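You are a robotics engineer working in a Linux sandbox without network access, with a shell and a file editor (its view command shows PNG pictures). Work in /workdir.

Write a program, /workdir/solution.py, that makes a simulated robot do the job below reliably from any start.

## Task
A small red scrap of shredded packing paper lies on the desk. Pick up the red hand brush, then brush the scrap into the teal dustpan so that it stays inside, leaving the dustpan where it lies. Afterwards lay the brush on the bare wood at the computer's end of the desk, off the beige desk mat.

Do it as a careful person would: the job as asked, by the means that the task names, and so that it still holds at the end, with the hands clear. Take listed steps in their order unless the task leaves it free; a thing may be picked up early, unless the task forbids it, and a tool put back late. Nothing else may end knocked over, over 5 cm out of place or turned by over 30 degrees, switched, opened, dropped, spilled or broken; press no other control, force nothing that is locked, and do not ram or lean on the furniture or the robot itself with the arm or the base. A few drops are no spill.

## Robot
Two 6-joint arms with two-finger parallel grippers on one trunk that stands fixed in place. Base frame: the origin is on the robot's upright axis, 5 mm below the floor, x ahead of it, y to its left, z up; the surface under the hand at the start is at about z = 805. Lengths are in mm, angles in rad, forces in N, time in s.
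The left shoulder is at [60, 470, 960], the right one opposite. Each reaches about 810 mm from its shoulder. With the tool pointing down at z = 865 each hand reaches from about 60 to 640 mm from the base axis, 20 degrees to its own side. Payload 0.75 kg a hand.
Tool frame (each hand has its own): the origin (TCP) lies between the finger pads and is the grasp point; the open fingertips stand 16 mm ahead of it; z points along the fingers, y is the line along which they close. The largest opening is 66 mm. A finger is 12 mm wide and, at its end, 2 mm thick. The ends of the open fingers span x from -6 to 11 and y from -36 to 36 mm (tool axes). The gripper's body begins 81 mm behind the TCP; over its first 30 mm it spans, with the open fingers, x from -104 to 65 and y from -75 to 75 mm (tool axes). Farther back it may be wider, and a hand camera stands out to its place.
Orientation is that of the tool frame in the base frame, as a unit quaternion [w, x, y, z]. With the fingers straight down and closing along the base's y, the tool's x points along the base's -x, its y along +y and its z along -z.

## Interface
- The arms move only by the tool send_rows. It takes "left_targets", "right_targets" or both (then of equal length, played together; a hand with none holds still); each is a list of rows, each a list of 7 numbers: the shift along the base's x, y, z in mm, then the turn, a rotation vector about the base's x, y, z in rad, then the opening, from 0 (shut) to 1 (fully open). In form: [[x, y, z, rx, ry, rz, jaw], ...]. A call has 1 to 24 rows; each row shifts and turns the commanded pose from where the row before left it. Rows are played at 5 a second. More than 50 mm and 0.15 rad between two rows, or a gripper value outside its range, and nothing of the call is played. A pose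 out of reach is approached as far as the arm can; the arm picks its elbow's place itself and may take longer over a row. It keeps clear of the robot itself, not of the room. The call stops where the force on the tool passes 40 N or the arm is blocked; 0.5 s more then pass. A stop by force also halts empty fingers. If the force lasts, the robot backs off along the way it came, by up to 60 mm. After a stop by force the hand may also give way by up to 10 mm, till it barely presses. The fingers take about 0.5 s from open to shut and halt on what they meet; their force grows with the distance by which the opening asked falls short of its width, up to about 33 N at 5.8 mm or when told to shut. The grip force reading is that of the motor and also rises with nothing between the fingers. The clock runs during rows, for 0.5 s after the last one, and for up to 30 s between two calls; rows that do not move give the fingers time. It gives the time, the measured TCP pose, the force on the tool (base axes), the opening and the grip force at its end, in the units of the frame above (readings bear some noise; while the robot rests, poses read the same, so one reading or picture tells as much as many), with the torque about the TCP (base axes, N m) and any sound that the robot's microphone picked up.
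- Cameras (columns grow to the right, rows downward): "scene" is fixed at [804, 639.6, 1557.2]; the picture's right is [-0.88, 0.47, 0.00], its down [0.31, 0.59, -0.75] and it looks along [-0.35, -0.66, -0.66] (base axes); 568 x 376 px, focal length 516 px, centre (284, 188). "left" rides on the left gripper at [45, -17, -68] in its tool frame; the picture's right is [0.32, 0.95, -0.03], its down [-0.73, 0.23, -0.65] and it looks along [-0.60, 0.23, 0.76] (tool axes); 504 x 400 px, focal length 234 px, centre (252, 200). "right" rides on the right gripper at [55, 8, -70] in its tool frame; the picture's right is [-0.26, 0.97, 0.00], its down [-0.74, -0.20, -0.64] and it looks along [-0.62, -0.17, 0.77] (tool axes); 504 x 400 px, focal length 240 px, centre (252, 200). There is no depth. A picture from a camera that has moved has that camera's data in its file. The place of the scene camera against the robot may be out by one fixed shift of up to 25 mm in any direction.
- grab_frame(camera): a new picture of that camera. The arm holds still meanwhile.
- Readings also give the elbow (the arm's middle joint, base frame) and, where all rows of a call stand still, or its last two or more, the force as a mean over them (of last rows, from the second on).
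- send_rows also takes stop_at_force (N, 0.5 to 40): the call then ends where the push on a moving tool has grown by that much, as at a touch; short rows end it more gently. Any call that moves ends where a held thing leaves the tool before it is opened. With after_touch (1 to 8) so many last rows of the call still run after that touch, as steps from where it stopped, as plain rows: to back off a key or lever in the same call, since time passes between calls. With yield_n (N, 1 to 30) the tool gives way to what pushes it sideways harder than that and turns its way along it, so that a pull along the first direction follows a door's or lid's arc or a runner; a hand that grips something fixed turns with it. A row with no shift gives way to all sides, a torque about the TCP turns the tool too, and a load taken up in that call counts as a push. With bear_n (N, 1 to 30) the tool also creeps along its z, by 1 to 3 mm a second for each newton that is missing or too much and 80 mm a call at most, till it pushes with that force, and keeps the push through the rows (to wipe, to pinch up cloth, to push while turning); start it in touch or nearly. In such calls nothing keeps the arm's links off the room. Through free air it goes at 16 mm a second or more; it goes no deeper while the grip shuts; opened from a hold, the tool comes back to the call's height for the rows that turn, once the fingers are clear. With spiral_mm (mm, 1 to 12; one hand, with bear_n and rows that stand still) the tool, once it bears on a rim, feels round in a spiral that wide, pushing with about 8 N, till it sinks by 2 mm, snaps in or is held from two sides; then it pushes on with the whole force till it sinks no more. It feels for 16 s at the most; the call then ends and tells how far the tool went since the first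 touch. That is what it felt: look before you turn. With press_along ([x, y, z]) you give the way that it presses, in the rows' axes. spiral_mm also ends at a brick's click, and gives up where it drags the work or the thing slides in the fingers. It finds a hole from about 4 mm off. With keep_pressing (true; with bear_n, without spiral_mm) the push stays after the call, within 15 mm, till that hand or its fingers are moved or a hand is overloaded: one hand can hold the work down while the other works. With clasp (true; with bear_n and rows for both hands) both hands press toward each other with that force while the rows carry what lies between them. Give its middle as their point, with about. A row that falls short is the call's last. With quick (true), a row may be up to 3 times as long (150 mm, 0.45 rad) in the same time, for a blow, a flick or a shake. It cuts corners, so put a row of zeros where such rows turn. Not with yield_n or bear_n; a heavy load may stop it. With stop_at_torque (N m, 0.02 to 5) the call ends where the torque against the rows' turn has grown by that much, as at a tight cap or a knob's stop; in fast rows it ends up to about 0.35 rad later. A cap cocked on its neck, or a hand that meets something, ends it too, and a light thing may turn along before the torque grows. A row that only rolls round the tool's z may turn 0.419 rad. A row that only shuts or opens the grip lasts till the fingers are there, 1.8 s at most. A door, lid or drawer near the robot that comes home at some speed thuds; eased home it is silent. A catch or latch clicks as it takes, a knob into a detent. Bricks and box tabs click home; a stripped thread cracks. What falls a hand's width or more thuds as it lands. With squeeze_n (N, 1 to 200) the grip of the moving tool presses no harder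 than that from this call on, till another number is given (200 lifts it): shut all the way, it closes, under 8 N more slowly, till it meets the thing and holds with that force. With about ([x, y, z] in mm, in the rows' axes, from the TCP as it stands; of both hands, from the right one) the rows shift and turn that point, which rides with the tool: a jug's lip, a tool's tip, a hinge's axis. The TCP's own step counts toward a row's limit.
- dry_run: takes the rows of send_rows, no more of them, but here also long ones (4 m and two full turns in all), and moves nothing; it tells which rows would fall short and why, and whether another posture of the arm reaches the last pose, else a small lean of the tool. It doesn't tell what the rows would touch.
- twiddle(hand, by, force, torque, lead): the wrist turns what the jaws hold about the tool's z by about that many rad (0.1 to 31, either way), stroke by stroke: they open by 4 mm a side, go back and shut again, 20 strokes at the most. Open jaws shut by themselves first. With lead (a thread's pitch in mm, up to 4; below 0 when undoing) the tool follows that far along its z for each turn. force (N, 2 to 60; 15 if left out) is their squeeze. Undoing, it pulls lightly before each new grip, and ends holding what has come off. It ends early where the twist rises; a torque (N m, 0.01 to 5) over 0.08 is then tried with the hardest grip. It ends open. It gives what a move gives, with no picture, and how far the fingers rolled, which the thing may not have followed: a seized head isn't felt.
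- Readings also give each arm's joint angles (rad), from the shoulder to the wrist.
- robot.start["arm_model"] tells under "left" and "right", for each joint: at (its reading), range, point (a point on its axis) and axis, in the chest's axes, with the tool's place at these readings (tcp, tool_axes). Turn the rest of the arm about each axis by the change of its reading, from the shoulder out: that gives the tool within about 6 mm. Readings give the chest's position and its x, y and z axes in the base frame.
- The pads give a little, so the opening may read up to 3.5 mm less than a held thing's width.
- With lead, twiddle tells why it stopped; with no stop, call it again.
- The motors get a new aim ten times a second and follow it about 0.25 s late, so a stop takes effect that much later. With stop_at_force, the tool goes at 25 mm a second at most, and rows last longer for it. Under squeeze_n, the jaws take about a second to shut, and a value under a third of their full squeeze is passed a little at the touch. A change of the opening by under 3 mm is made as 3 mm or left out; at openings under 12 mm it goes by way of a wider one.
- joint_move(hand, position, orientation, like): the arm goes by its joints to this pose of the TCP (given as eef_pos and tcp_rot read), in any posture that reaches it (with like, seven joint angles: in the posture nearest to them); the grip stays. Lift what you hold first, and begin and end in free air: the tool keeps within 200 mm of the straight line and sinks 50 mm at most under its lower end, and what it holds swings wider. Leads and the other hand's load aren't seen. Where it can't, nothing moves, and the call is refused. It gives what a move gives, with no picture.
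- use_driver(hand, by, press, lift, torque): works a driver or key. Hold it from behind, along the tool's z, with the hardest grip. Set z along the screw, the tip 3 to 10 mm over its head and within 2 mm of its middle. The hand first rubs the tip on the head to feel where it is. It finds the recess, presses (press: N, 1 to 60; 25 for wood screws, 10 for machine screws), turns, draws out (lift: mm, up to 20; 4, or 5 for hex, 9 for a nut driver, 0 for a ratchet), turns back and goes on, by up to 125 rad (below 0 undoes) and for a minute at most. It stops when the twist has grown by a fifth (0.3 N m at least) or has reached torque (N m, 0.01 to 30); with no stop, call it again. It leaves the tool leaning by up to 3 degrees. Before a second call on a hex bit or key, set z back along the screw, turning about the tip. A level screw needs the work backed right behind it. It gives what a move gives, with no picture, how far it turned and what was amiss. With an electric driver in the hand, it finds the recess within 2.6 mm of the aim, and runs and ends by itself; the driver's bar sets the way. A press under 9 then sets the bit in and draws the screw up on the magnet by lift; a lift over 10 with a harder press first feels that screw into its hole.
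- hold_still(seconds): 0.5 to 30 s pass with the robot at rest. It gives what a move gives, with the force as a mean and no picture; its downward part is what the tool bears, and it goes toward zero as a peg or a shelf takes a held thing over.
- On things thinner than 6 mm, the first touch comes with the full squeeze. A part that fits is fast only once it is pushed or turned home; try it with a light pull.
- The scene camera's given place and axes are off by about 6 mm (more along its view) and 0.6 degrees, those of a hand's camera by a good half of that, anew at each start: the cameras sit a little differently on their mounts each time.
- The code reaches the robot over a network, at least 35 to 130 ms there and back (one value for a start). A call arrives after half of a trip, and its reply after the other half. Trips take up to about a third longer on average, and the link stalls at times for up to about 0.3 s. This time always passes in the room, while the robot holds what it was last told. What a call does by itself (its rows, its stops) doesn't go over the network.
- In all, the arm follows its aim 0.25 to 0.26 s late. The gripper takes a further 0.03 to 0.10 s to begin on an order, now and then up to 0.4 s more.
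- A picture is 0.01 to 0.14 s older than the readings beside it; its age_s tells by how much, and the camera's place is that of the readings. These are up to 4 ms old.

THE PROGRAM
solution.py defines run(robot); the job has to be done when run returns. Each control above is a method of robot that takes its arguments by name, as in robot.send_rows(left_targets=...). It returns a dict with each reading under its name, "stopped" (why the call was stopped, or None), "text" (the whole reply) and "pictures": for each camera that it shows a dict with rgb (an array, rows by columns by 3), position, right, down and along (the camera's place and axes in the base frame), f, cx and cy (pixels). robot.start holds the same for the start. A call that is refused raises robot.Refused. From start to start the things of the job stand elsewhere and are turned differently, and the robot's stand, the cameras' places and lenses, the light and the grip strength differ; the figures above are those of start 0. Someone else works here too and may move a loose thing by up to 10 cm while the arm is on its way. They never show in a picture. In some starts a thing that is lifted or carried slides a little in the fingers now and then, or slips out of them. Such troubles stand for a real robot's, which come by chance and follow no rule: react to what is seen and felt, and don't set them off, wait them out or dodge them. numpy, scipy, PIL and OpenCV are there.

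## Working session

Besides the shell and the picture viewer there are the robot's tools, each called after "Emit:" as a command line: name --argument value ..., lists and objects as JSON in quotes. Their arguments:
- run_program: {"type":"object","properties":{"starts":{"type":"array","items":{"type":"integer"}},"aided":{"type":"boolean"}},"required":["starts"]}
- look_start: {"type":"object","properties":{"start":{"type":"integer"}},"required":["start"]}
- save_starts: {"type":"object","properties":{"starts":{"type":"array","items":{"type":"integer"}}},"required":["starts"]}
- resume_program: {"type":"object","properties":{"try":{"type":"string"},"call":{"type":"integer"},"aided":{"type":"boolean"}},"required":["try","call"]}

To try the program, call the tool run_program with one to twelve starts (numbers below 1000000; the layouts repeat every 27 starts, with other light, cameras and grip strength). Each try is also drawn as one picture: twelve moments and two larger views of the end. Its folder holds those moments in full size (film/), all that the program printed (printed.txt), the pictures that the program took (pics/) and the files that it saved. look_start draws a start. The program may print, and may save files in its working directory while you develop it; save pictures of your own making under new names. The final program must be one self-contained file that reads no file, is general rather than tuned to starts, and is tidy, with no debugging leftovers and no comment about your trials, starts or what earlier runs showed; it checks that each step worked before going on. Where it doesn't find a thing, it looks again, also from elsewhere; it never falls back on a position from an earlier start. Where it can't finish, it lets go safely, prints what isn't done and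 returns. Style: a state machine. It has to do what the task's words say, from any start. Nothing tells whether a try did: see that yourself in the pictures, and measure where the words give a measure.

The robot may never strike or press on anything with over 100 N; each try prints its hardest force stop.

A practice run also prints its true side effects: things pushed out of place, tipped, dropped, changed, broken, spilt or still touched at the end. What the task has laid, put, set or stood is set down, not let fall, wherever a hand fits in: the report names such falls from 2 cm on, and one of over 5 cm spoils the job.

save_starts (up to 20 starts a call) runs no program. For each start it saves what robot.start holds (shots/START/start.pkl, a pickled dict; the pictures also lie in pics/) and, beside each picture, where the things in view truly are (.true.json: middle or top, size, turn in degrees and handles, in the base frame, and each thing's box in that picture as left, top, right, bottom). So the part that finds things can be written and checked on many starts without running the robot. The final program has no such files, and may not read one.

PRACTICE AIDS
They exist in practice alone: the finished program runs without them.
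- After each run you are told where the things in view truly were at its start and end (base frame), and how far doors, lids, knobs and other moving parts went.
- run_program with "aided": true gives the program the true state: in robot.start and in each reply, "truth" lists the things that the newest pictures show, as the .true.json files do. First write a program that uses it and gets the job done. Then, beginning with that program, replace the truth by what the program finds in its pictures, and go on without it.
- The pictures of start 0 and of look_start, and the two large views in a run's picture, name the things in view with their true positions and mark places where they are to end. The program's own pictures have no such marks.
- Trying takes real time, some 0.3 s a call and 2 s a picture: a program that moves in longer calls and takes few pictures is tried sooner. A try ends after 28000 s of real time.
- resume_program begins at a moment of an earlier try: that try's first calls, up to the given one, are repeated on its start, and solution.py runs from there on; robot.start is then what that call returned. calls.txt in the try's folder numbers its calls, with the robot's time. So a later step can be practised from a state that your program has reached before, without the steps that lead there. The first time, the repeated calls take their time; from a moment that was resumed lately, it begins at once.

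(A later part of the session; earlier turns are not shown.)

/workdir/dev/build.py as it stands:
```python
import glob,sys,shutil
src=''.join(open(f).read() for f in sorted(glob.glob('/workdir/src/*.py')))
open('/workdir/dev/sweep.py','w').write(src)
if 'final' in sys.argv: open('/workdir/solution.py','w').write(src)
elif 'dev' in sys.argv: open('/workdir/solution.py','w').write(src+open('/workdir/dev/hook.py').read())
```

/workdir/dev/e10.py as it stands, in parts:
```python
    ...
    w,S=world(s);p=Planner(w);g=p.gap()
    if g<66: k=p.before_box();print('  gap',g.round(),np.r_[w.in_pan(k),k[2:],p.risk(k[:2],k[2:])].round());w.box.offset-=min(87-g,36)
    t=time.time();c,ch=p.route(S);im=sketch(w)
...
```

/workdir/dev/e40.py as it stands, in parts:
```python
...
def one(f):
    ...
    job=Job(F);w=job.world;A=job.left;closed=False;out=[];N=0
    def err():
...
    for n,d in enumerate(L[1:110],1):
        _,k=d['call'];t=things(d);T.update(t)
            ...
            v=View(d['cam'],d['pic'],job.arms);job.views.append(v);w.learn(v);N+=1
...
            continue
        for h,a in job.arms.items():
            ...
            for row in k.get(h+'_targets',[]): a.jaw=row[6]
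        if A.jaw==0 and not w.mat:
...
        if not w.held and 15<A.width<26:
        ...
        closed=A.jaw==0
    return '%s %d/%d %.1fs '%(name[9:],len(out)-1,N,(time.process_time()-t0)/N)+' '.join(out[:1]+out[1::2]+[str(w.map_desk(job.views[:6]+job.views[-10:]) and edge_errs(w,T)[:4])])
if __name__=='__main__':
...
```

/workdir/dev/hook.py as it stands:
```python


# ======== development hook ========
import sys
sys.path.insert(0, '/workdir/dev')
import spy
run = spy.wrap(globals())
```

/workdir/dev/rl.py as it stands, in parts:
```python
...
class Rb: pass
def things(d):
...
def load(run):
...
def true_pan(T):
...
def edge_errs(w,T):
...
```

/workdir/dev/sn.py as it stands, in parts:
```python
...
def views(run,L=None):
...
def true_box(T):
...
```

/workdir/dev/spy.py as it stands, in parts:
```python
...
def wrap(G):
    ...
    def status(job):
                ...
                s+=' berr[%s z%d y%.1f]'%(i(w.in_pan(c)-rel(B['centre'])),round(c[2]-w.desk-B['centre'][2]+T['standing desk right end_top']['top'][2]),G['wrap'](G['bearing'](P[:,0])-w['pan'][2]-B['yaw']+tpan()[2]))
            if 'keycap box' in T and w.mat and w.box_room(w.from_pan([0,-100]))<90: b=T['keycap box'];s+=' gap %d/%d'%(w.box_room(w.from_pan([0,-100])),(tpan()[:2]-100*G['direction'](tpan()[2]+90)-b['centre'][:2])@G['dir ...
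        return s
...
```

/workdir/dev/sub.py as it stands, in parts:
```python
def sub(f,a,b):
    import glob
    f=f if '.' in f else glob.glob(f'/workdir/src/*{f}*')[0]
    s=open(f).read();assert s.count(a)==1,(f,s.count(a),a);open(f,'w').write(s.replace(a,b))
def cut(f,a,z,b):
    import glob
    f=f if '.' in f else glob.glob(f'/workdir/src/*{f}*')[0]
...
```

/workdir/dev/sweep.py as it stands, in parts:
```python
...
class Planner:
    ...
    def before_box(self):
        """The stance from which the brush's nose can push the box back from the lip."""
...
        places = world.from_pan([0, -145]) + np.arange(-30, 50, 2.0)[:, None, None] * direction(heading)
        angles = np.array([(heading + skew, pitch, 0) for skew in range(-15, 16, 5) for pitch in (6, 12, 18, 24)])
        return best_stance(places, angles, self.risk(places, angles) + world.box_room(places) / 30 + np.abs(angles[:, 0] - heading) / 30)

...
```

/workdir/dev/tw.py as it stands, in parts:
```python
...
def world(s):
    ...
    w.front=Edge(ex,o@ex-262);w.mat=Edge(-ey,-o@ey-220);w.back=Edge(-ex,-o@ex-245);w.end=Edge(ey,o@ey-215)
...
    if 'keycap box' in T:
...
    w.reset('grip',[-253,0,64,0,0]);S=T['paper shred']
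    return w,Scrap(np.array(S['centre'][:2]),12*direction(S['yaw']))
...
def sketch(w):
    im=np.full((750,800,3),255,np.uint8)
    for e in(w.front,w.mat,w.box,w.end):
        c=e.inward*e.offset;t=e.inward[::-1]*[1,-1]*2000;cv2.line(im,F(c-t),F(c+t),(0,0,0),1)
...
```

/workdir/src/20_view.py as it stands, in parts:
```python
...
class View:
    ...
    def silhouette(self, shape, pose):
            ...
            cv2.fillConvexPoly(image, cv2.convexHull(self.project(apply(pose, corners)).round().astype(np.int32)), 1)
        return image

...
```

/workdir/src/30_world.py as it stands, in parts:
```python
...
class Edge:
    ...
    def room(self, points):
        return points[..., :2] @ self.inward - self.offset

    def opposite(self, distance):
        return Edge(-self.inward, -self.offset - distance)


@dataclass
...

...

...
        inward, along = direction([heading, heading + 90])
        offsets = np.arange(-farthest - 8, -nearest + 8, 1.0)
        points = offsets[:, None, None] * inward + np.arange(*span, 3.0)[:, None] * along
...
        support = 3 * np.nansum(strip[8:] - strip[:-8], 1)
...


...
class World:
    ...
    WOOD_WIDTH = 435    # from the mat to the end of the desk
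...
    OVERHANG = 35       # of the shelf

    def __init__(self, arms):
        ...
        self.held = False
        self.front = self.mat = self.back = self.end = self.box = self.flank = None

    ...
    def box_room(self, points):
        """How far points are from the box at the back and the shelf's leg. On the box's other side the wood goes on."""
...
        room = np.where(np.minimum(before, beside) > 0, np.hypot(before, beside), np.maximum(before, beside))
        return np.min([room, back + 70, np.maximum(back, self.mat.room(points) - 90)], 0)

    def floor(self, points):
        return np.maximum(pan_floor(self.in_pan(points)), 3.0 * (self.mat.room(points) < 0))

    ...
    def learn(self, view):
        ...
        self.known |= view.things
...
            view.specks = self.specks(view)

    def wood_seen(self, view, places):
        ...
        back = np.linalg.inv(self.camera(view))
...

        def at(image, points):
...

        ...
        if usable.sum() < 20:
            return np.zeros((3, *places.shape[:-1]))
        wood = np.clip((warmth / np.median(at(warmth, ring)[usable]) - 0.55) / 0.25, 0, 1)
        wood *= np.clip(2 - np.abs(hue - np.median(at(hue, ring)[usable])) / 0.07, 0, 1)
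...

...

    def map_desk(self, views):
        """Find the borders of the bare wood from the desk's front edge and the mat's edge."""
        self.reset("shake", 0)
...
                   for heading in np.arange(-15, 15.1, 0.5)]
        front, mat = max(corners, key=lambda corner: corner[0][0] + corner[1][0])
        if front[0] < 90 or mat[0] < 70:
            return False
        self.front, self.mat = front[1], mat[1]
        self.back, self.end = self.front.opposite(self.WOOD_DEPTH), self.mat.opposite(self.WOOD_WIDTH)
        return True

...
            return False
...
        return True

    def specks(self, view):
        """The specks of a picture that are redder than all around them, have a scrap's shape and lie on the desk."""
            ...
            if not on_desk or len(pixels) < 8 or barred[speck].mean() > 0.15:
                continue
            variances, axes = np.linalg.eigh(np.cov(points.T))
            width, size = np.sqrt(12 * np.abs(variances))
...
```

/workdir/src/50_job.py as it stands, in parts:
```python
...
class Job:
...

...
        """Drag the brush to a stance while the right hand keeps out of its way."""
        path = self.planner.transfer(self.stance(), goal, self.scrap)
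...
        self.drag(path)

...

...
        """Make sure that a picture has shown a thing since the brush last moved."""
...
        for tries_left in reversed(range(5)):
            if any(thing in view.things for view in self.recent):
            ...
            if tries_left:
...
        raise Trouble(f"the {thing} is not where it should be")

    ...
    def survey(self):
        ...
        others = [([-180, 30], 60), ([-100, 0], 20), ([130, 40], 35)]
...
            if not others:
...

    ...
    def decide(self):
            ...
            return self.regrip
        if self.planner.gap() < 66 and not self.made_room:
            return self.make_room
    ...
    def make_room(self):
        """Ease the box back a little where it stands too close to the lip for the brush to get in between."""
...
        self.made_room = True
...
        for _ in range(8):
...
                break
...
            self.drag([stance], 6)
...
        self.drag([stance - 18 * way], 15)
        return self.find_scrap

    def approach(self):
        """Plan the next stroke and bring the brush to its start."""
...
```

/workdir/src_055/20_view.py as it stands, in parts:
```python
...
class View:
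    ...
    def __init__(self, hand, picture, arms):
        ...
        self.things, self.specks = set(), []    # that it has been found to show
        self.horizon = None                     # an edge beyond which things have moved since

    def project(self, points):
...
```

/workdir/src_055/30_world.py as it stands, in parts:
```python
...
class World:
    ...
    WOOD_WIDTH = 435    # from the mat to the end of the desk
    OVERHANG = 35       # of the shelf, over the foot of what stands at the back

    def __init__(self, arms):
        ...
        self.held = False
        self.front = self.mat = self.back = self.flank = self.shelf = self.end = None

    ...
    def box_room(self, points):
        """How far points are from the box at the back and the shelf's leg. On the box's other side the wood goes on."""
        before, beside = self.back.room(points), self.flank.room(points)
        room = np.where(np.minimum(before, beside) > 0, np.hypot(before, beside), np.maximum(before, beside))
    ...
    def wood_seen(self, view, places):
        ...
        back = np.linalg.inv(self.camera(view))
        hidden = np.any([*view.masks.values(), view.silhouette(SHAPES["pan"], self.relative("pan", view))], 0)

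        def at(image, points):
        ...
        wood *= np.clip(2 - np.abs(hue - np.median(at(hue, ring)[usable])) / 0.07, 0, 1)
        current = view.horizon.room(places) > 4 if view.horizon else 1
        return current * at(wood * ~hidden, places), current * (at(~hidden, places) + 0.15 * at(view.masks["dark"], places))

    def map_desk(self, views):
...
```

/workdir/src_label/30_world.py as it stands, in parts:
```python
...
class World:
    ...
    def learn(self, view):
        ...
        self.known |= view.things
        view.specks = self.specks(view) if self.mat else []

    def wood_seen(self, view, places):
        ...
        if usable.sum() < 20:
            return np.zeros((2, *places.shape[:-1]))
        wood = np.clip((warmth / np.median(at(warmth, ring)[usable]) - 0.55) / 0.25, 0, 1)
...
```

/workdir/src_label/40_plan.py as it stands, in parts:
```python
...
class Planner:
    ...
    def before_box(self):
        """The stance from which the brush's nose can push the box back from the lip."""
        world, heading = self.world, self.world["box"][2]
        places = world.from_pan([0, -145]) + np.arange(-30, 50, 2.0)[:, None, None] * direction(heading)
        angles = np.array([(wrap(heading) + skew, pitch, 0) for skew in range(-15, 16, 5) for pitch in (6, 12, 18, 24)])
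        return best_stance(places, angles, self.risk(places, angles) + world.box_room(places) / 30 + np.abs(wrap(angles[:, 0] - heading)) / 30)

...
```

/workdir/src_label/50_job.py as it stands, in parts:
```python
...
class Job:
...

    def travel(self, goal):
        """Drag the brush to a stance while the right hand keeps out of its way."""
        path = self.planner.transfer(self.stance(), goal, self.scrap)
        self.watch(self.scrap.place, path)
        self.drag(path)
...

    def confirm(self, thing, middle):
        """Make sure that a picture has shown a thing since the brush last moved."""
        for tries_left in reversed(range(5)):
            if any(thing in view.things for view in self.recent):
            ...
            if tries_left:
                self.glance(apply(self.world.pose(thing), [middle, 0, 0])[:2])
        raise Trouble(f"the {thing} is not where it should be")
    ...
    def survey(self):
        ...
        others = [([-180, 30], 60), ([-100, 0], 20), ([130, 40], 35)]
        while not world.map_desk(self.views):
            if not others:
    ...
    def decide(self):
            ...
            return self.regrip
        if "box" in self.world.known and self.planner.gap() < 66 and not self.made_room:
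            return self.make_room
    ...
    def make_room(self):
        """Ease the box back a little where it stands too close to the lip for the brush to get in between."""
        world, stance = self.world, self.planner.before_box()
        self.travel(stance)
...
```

View /workdir/dev/m.png

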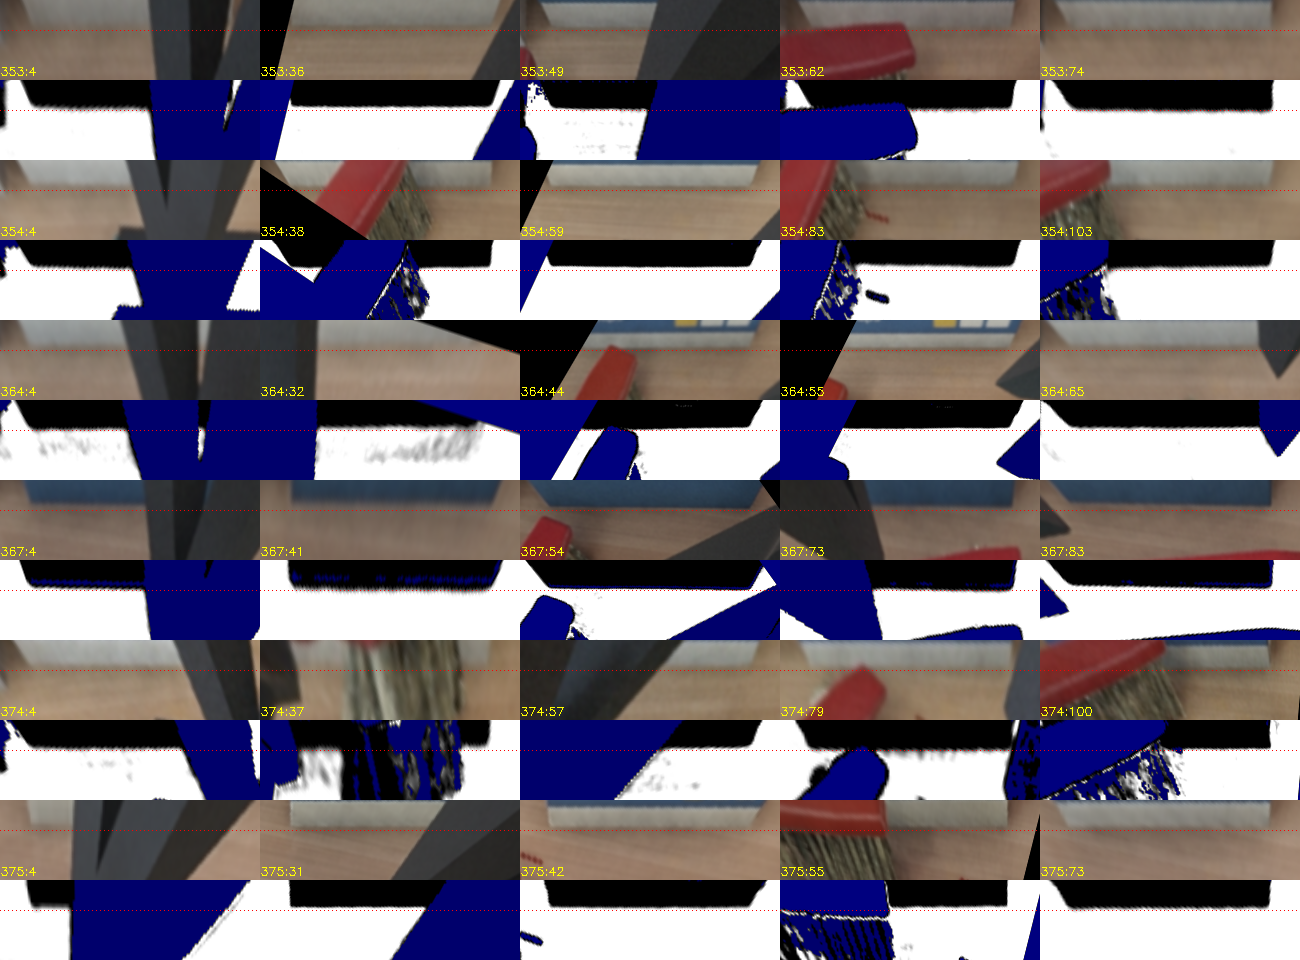

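```bash
cd /workdir/dev && cp ../src_055/20_view.py ../src_055/30_world.py ../src/ && python - <<'E'
from sub import *
sub('view','''        self.horizon = None                     # an edge beyond which things have moved since
''','')
sub('world','''    OVERHANG = 35       # of the shelf, over the foot of what stands at the back
''','''    WOOD_DEPTH = 509    # from the desk's front edge to the leg of the shelf
    OVERHANG = 35       # of the shelf
''')
sub('world','''self.back = self.flank = self.shelf = self.end = None''','''self.back = self.end = self.box = self.flank = None''')
sub('world','''self.inward - self.offset
''','''self.inward - self.offset

    def opposite(self, distance):
        return Edge(-self.inward, -self.offset - distance)


@dataclass
class WoodMap:
    """How much like bare wood the desk looks round a place, in cells of 2 mm."""

    middle: np.ndarray
    wood: np.ndarray

    def edge(self, heading, nearest, farthest, span):
        """The clearest border that faces one way at some distance from the middle, after the length of it that is seen."""
        inward, along = direction([heading, heading + 90])
        offsets = np.arange(-farthest - 8, -nearest + 8, 1.0)
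        points = offsets[:, None, None] * inward + np.arange(*span, 3.0)[:, None] * along
        strip = ndimage.correlate1d(View.sample(self.wood, points / 2 + len(self.wood) // 2), np.ones(7) / 7, axis=0)
        support = 3 * np.nansum(strip[8:] - strip[:-8], 1)
        return support.max(), Edge(inward, self.middle @ inward + offsets[4 + support.argmax()])
''')
cut('world','''        before, beside = self.back.room(points), self.flank''','''    def floor(''','''        before, beside, back = self.box.room(points) - 4, self.flank.room(points), self.back.room(points)
        room = np.where(np.minimum(before, beside) > 0, np.hypot(before, beside), np.maximum(before, beside))
        return np.min([room, back + 70, np.maximum(back, self.mat.room(points) - 90)], 0)

''')
sub('world','''        hidden = np.any([*view.masks.values(), view.silhouette(SHAPES["pan"], self.relative("pan", view))], 0)
''','''        hidden = np.any([*view.masks.values(), view.silhouette(SHAPES["pan"], self.relative("pan", view)),
                         view.silhouette(TUFTS, self.relative("brush", view))], 0)
        hidden = ndimage.binary_opening(hidden, np.ones((4, 4)))
''')
sub('world','''        current = view.horizon.room(places) > 4 if view.horizon else 1
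        return current * at(wood * ~hidden, places), current * (at(~hidden, places) + 0.15 * at(view.masks["dark"], places))
''','''        return at(wood * ~hidden, places), at(~hidden, places), at(view.masks["dark"], places)
''')
sub('world','np.zeros((2, *places.shape[:-1]))','np.zeros((3, *places.shape[:-1]))')
cut('world','''    def map_desk(''','''    def specks(''','''    def wood_map(self, views, middle, radius, dark_weight):
        """Dark patches may be a finger or may lie beyond the wood, so they have a weight of their own."""
        ticks = np.arange(-radius, radius + 1, 2.0)
        wood, shown, dark = np.sum([self.wood_seen(view, middle + np.stack(np.meshgrid(ticks, ticks), -1)) for view in views], 0)
        shown += dark_weight * dark
        return WoodMap(middle, np.where(shown > 0.1, np.minimum(1.5 * wood / np.maximum(shown, 0.1), 1), np.nan))

    def map_desk(self, views):
        """Find the borders of the bare wood from the desk's front edge and the mat's edge."""
        self.reset("shake", 0)
        wood = self.wood_map(views, self.from_pan([105, 0]), 450, 0.15)
        corners = [(wood.edge(heading, 100, 420, (-120, 330)), wood.edge(heading - 90, 120, 420, (-250, 250)))
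                   for heading in np.arange(-15, 15.1, 0.5)]
        front, mat = max(corners, key=lambda corner: corner[0][0] + corner[1][0])
        if front[0] < 90 or mat[0] < 70:
            return False
        self.front, self.mat = front[1], mat[1]
        self.back, self.end = self.front.opposite(self.WOOD_DEPTH), self.mat.opposite(self.WOOD_WIDTH)
        return True

    def find_box(self, views):
        """Find the foot of the box at the back, or follow it from where it was last seen."""
        last, shift, turn = (self.box, 20, 7) if self.box else (self.back, 60, 20)
        middle = np.linalg.solve([self.mat.inward, last.inward], [self.mat.offset + self.WOOD_WIDTH / 2, last.offset])
        wood = self.wood_map(views, middle, 200, 0)
        support, edge = max((wood.edge(bearing(last.inward) + skew, -shift, shift, (-110, 110))
                             for skew in np.arange(-turn, turn + 0.1, 0.5)), key=lambda entry: entry[0])
        if support < 80:
            return False
        self.box = edge
        support, flank = wood.edge(bearing(edge.inward) + 90, -160, -40, edge.room(middle) + [4, 22])
        self.flank = flank if support > 13 else self.flank or Edge(flank.inward, 1000)
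        return True

''')
sub('world','''        view.specks = self.specks(view) if self.mat else []
''','''        if self.box:
            if "pan" in view.things and self.find_box([view]):
                view.things.add("box")
            view.specks = self.specks(view)
''')
sub('job','while not world.map_desk(self.views):','while not (world.map_desk(self.views) and world.find_box(self.views)):')
sub('plan','''        world, heading = self.world, self.world["box"][2]
''','''        world, heading = self.world, bearing(-self.world.box.inward)
''')
sub('plan','(wrap(heading) + skew, pitch, 0)','(heading + skew, pitch, 0)')
sub('plan','np.abs(wrap(angles[:, 0] - heading)) / 30','np.abs(angles[:, 0] - heading) / 30')
sub('job','''"box" in self.world.known and self.planner.gap()''','self.planner.gap()')
sub('job','''    def confirm(self, thing, middle):
        """Make sure that a picture has shown a thing since the brush last moved."""
''','''    def confirm(self, thing):
        """Make sure that a picture has shown a thing since the brush last moved."""
        anchor, spot = {"brush": ("brush", [-60, 0, 0]), "pan": ("pan", [120, 0, 0]), "box": ("pan", [-30, -50, 0])}[thing]
''')
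sub('job','self.glance(apply(self.world.pose(thing), [middle, 0, 0])[:2])','self.glance(apply(self.world.pose(anchor), spot)[:2])')
import re
f='/workdir/src/50_job.py';s=open(f).read();s=re.sub(r'confirm\("(\w+)", -?\d+\)',r'confirm("\1")',s);open(f,'w').write(s)
cut('job','''        world, stance = self.world, self.planner.before_box()''','''    def approach(''','''        stance = self.planner.before_box()
        self.travel(stance, self.world.from_pan([-30, -50]))
        self.confirm("box")
        self.made_room = True
        wanted, way = min(self.planner.gap() + 38, 88), np.r_[-self.world.box.inward, 0, 0, 0]
        for _ in range(8):
            if self.planner.gap() > wanted - 3:
                break
            stance = stance + min(wanted - self.planner.gap(), 11) * way
            self.drag([stance], 6)
            self.confirm("box")
        self.drag([stance - 18 * way], 15)
        return self.find_scrap

''')
sub('job','''    def travel(self, goal):
        """Drag the brush to a stance while the right hand keeps out of its way."""
        path = self.planner.transfer(self.stance(), goal, self.scrap)
        self.watch(self.scrap.place, path)''','''    def travel(self, goal, watched=None):
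        """Drag the brush to a stance while the right hand keeps out of its way."""
        path = self.planner.transfer(self.stance(), goal, self.scrap)
        self.watch(self.scrap.place if watched is None else watched, path)''')
cut('/workdir/dev/tw.py',"    if 'keycap box' in T:","    w.reset('grip'","""    w.box=Edge(-ex,-o@ex-254);w.flank=Edge(-ey,-o@ey+88)
    if 'keycap box' in T:
        b=T['keycap box'];c=np.array(b['centre'][:2]);e=direction([b['yaw'],b['yaw']-90]);w.box=Edge(e[1],c@e[1]+81);w.flank=Edge(e[0],c@e[0]+100)
""")
cut('/workdir/dev/tw.py',"    cv2.polylines(im,[np.array([F(p) for p in apply(w.pose('box')","    return im","")
sub('/workdir/dev/tw.py',"w.mat,w.back,w.end","w.mat,w.box,w.end")
sub('/workdir/dev/e10.py',"w['box'][:2]+=min(87-g,35)*direction(w['box'][2])","w.box.offset-=min(87-g,36)")
cut('/workdir/dev/e40.py',"            if 'box' in v.things and 'keycap","            continue\n","""            if 'box' in v.things and 'keycap box' in T: out.append('%d:'%n+err())
""")
sub('/workdir/dev/e40.py',"    for n,d in enumerate(L[1:110],1):","""    def err():
        B=w.pose('pan')@np.linalg.inv(true_pan(T))@true_box(T);c=apply(B,[[0,100,0],[0,-100,0]]);return '%d,%d,%d'%(*(w.box.room(c)-4).round(),max(-99,w.flank.room(c[1])))
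    for n,d in enumerate(L[1:110],1):""")
sub('/workdir/dev/e40.py',"if A.jaw==0 and not w.mat and not w.map_desk(job.views): out.insert(0,'NOMAP %s %s'%(w['pan'],w['desk']));break","""if A.jaw==0 and not w.mat:
            if not(w.map_desk(job.views) and w.find_box(job.views)): out.insert(0,'NOMAP %s'%bool(w.mat));break
            out.append(str(edge_errs(w,T)[:4])+(err() if 'keycap box' in T else ''))""")
sub('/workdir/dev/e40.py',"out[:6]+out[6:][-1:]","out[:1]+out[1::2]+[str(w.map_desk(job.views[:6]+job.views[-10:]) and edge_errs(w,T)[:4])]")
E
python build.py; timeout 560 python e40.py 054 055 2>&1 | tail -20 | tr -d . | tr -s ' '
```

```text
353 24/40 04s [-1 -4 6 1]-2,-1,0 24:-3,2,1 40:0,-2,-2 45:-1,-1,-3 51:-1,-3,-4 55:-4,-1,-5 68:-5,-7,0 72:-5,-6,0 79:1,1,-3 83:-2,1,2 86:-1,0,1 99:0,-3,1 104:-2,-1,-3 [-2 -3 8 8]
354 15/31 04s [-1 3 1 6]1,-1,0 29:1,0,0 57:0,0,-3 64:0,-1,1 71:-1,-1,-5 83:3,0,-4 96:0,1,0 103:-2,1,-1 108:0,-1,-5 [1 1 4 4]
364 28/37 03s [-5 1 -0 7]-3,0,0 26:-2,2,-1 36:0,2,-4 41:-2,0,-6 46:-2,-1,-6 52:-4,0,2 57:-1,-1,2 63:-1,-1,2 67:0,-2,2 73:-1,0,2 79:-3,-1,6 85:0,-1,0 89:-1,-2,0 96:0,-1,-1 105:-1,-1,-2 [-5 1 0 7]
367 20/32 04s [-4 -2 4 6]0,-4,-5 27:-1,-3,-4 41:-1,-3,-4 47:-1,-4,-4 54:-2,-3,-5 58:-2,-4,-6 73:1,-5,-2 77:2,-4,-3 83:2,-2,0 89:1,-4,-1 106:0,-7,-2 [-4 -3 6 6]
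370 0/33 03s [4 4 4 4] [-3 2 2 8]
374 9/31 03s [-2 2 -0 5]-3,-2,1 26:0,0,-2 55:-2,0,-4 66:-4,-2,-2 79:-3,-4,0 106:-3,-3,1 [-1 1 0 3]
375 25/35 04s [2 4 3 6]0,0,-2 19:0,7,0 28:0,1,-2 33:0,1,-4 39:-1,0,-3 45:0,-1,-4 55:-2,1,3 63:-5,-5,4 73:-1,-1,1 78:0,-2,1 84:4,0,0 92:4,2,-1 99:0,-2,0 103:1,0,-4 [2 4 5 7]
376 4/20 04s [-0 -1 5 4]-4,-1,-1 45:-1,-1,-2 66:-2,-2,-1 [0 1 6 7]
378 9/22 03s [6 2 6 0]-4,-3,-1 27:-3,-5,-1 35:-8,-7,1 40:-5,-6,0 57:-4,-5,-2 72:-5,-5,2 [ 4 -1 9 2]
382 13/21 03s [-1 -3 5 2]-6,-9,-3 26:-5,-9,-3 33:-8,-10,-1 38:-6,-10,-1 43:-6,-10,-2 47:-6,-10,-1 51:-8,-10,-2 60:-3,-8,-4 [ 1 -5 8 0]
389 15/32 04s [-1 3 1 6]-2,0,-99 23:-2,1,0 31:-4,4,-1 36:-5,0,-2 45:1,1,-4 82:-3,-1,-2 88:-3,-1,0 92:-2,-1,1 104:-3,-1,2 [-0 3 3 7]
392 9/25 04s [-0 1 2 4]-5,-4,0 38:-4,-4,1 42:-5,-3,0 46:-5,-5,0 51:-3,-8,2 60:-1,-4,0 [-1 0 4 5]
393 10/19 03s [ 0 -2 3 -0]-3,-3,0 36:-3,-4,0 40:-5,-4,0 44:-3,-4,0 49:-4,-4,0 61:-2,-4,-1 [ 0 -2 4 0]
395 0/27 04s [-2 -1 2 3] [-1 -2 4 4]
396 7/18 03s [1 1 1 2]-5,-2,-1 29:-6,-4,0 39:-2,1,-1 43:-2,0,-1 47:-5,-1,0 [-1 -0 2 3]
398 14/21 03s [-2 3 -3 5]-5,-1,-1 28:-5,-1,-1 35:-5,-2,0 44:-6,-5,0 48:-6,-6,0 52:-5,-5,-1 57:-4,-6,0 67:-6,-1,-3 [-1 3 -1 4]
399 13/22 03s [-2 3 -1 5]-5,-2,-99 32:-2,0,0 39:-5,-3,3 44:-5,-4,4 50:-4,-2,2 54:-3,-3,3 61:-3,-1,0 77:-5,-5,1 [1 4 1 5]
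404 15/26 02s [-1 -0 2 2]-5,-7,-99 26:-6,-6,-99 33:-8,-6,-99 37:-8,-7,-99 41:-8,-7,-99 46:-11,-7,2 52:-6,-6,2 57:-12,-8,2 81:-8,-6,1 [ 2 -1 4 1]
```

```bash
cd /workdir/dev && python - <<'E'
from sub import *
sub('world','self.box.room(points) - 4,','self.box.room(points) - 3,')
sub('/workdir/dev/tw.py','+81);','+82);')
E
python build.py; python - <<'E'
from rl import *
import glob
L=pickle.load(open('../runs/054_start354/log.pkl','rb'));r=Rb();r.start=L[0];A=Arm(r,'left');d=L[76];A.read(d)
print(d['left_contact_force'],d['left_eef_pos'],np.round(A.joints*57.3),A.rooms(A.measured[:3,3],A.measured[:3,2]))
X=[]
for f in sorted(glob.glob('../runs/05[345]*/log.pkl')):
    for d in pickle.load(open(f,'rb'))[1:]:
        if 'left_targets' in d['call'][1]: A.read(d);X.append([length(np.array(d['left_contact_force'])),*A.rooms(A.measured[:3,3],A.measured[:3,2])])
X=np.array(X);print(X[np.argsort(-X[:,0])[:12]].T);print([(a,np.percentile(X[(X[:,1]>a)&(X[:,1]<a+10),0],[50,100]).round()) for a in(-10,0,10,20,30)])
E
python e10.py 3 25 23 13| cut -c1-330
```

```text
[6.2, -6.5, 3.1] [557.4, 51.1, 867.9] [ 43.  47.  60. -15.  43.  31.] (np.float64(26.2664175090149), np.float64(188.25451489024374), np.float64(29.10060217059064))
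[[ 37.2  33.2  33.   32.9  32.3  32.2  32.1  31.8  31.7  31.6  31.6  31.6]
 [  1.3  20.   15.9  14.5  28.   20.5  21.   12.3  18.6  26.8  14.4  19.8]
 [199.4 186.8 193.5 195.3 187.3 188.9 191.9 197.8 190.7 189.  193.2 190.5]
 [ 44.2  18.4  31.1  25.9  13.9  21.5  24.6  21.9  20.3  10.7  18.3  18.4]]
[(-10, array([26., 28.])), (0, array([26., 37.])), (10, array([27., 33.])), (20, array([23., 32.])), (30, array([23., 31.]))]
  gap 44.0 [ -18. -146.  -16.    6.    0.    1.]
3 21.5 19.9s [410. -62.] | phi100/100 h-58 p6-6 r0.3 >300,-178 a126 | phi0/0 h-5 p12-12 r0.7 >98,-178 a90 | phi0/0 h-18 p12-12 r0.8 >-32,-146 a76 | phi-88/-88 h-19 p14-14 r1.6 >-22,-100 a76 | phi-88/-88 h-67 p2-14 r2.3 >38,-66 a117 | phi-88/-88 h-54 p17-17 r5.5 >84,-24 a130
  gap 36.0 [ -16. -145.  -10.    6.    0.    1.]
25 19.6 19.9s [398.  -4.] | phi88/88 h-37 p6-6 r1.1 >255,-178 a142 | phi0/0 h-6 p12-12 r1.5 >-22,-146 a83 | phi-15/-15 h-67 p12-12 r2.5 >-32,-66 a22 | phi-88/-88 h-61 p2-14 r4.1 >38,-24 a22 | phi-112/-88 h-21 p6-6 r1.0 >84,24 a158
  gap 63.0 [ -11. -149.  -13.   18.    0.    1.]
23 21.8 34.6s [ 413. -102.] | phi88/88 h-83 p4-4 r0.0 >255,-178 a117 | phi0/0 h-24 p12-12 r0.9 >-22,-160 a86 | phi-88/-88 h-28 p14-14 r1.7 >-15,-84 a86 | phi-88/-88 h-76 p2-14 r7.6 >38,-45 a124 | phi-124/-100 h-38 p4-4 r1.3 >84,-8 a162
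13 20.8 17.5s [ 381. -144.] | phi88/88 h-88 p4-4 r0.2 >180,-178 a101 | phi0/0 h-18 p12-12 r1.2 >-32,-146 a81 | phi-88/-88 h-24 p2-2 r2.5 >-22,-100 a81 | phi-88/-88 h-72 p2-14 r2.3 >38,-66 a117 | phi-88/-88 h-59 p17-17 r5.6 >84,-24 a130
```

```bash
cd /workdir/dev && python - <<'E'
from sub import *
sub('/workdir/dev/spy.py',"and w.mat and w.box_room","and w.box and w.box_room")
E
python build.py dev; python -m pyflakes sweep.py 2>/dev/null; grep -n "shelf\.\|horizon\|shoved\|\.bias" sweep.py
```

```text
(no output)
```

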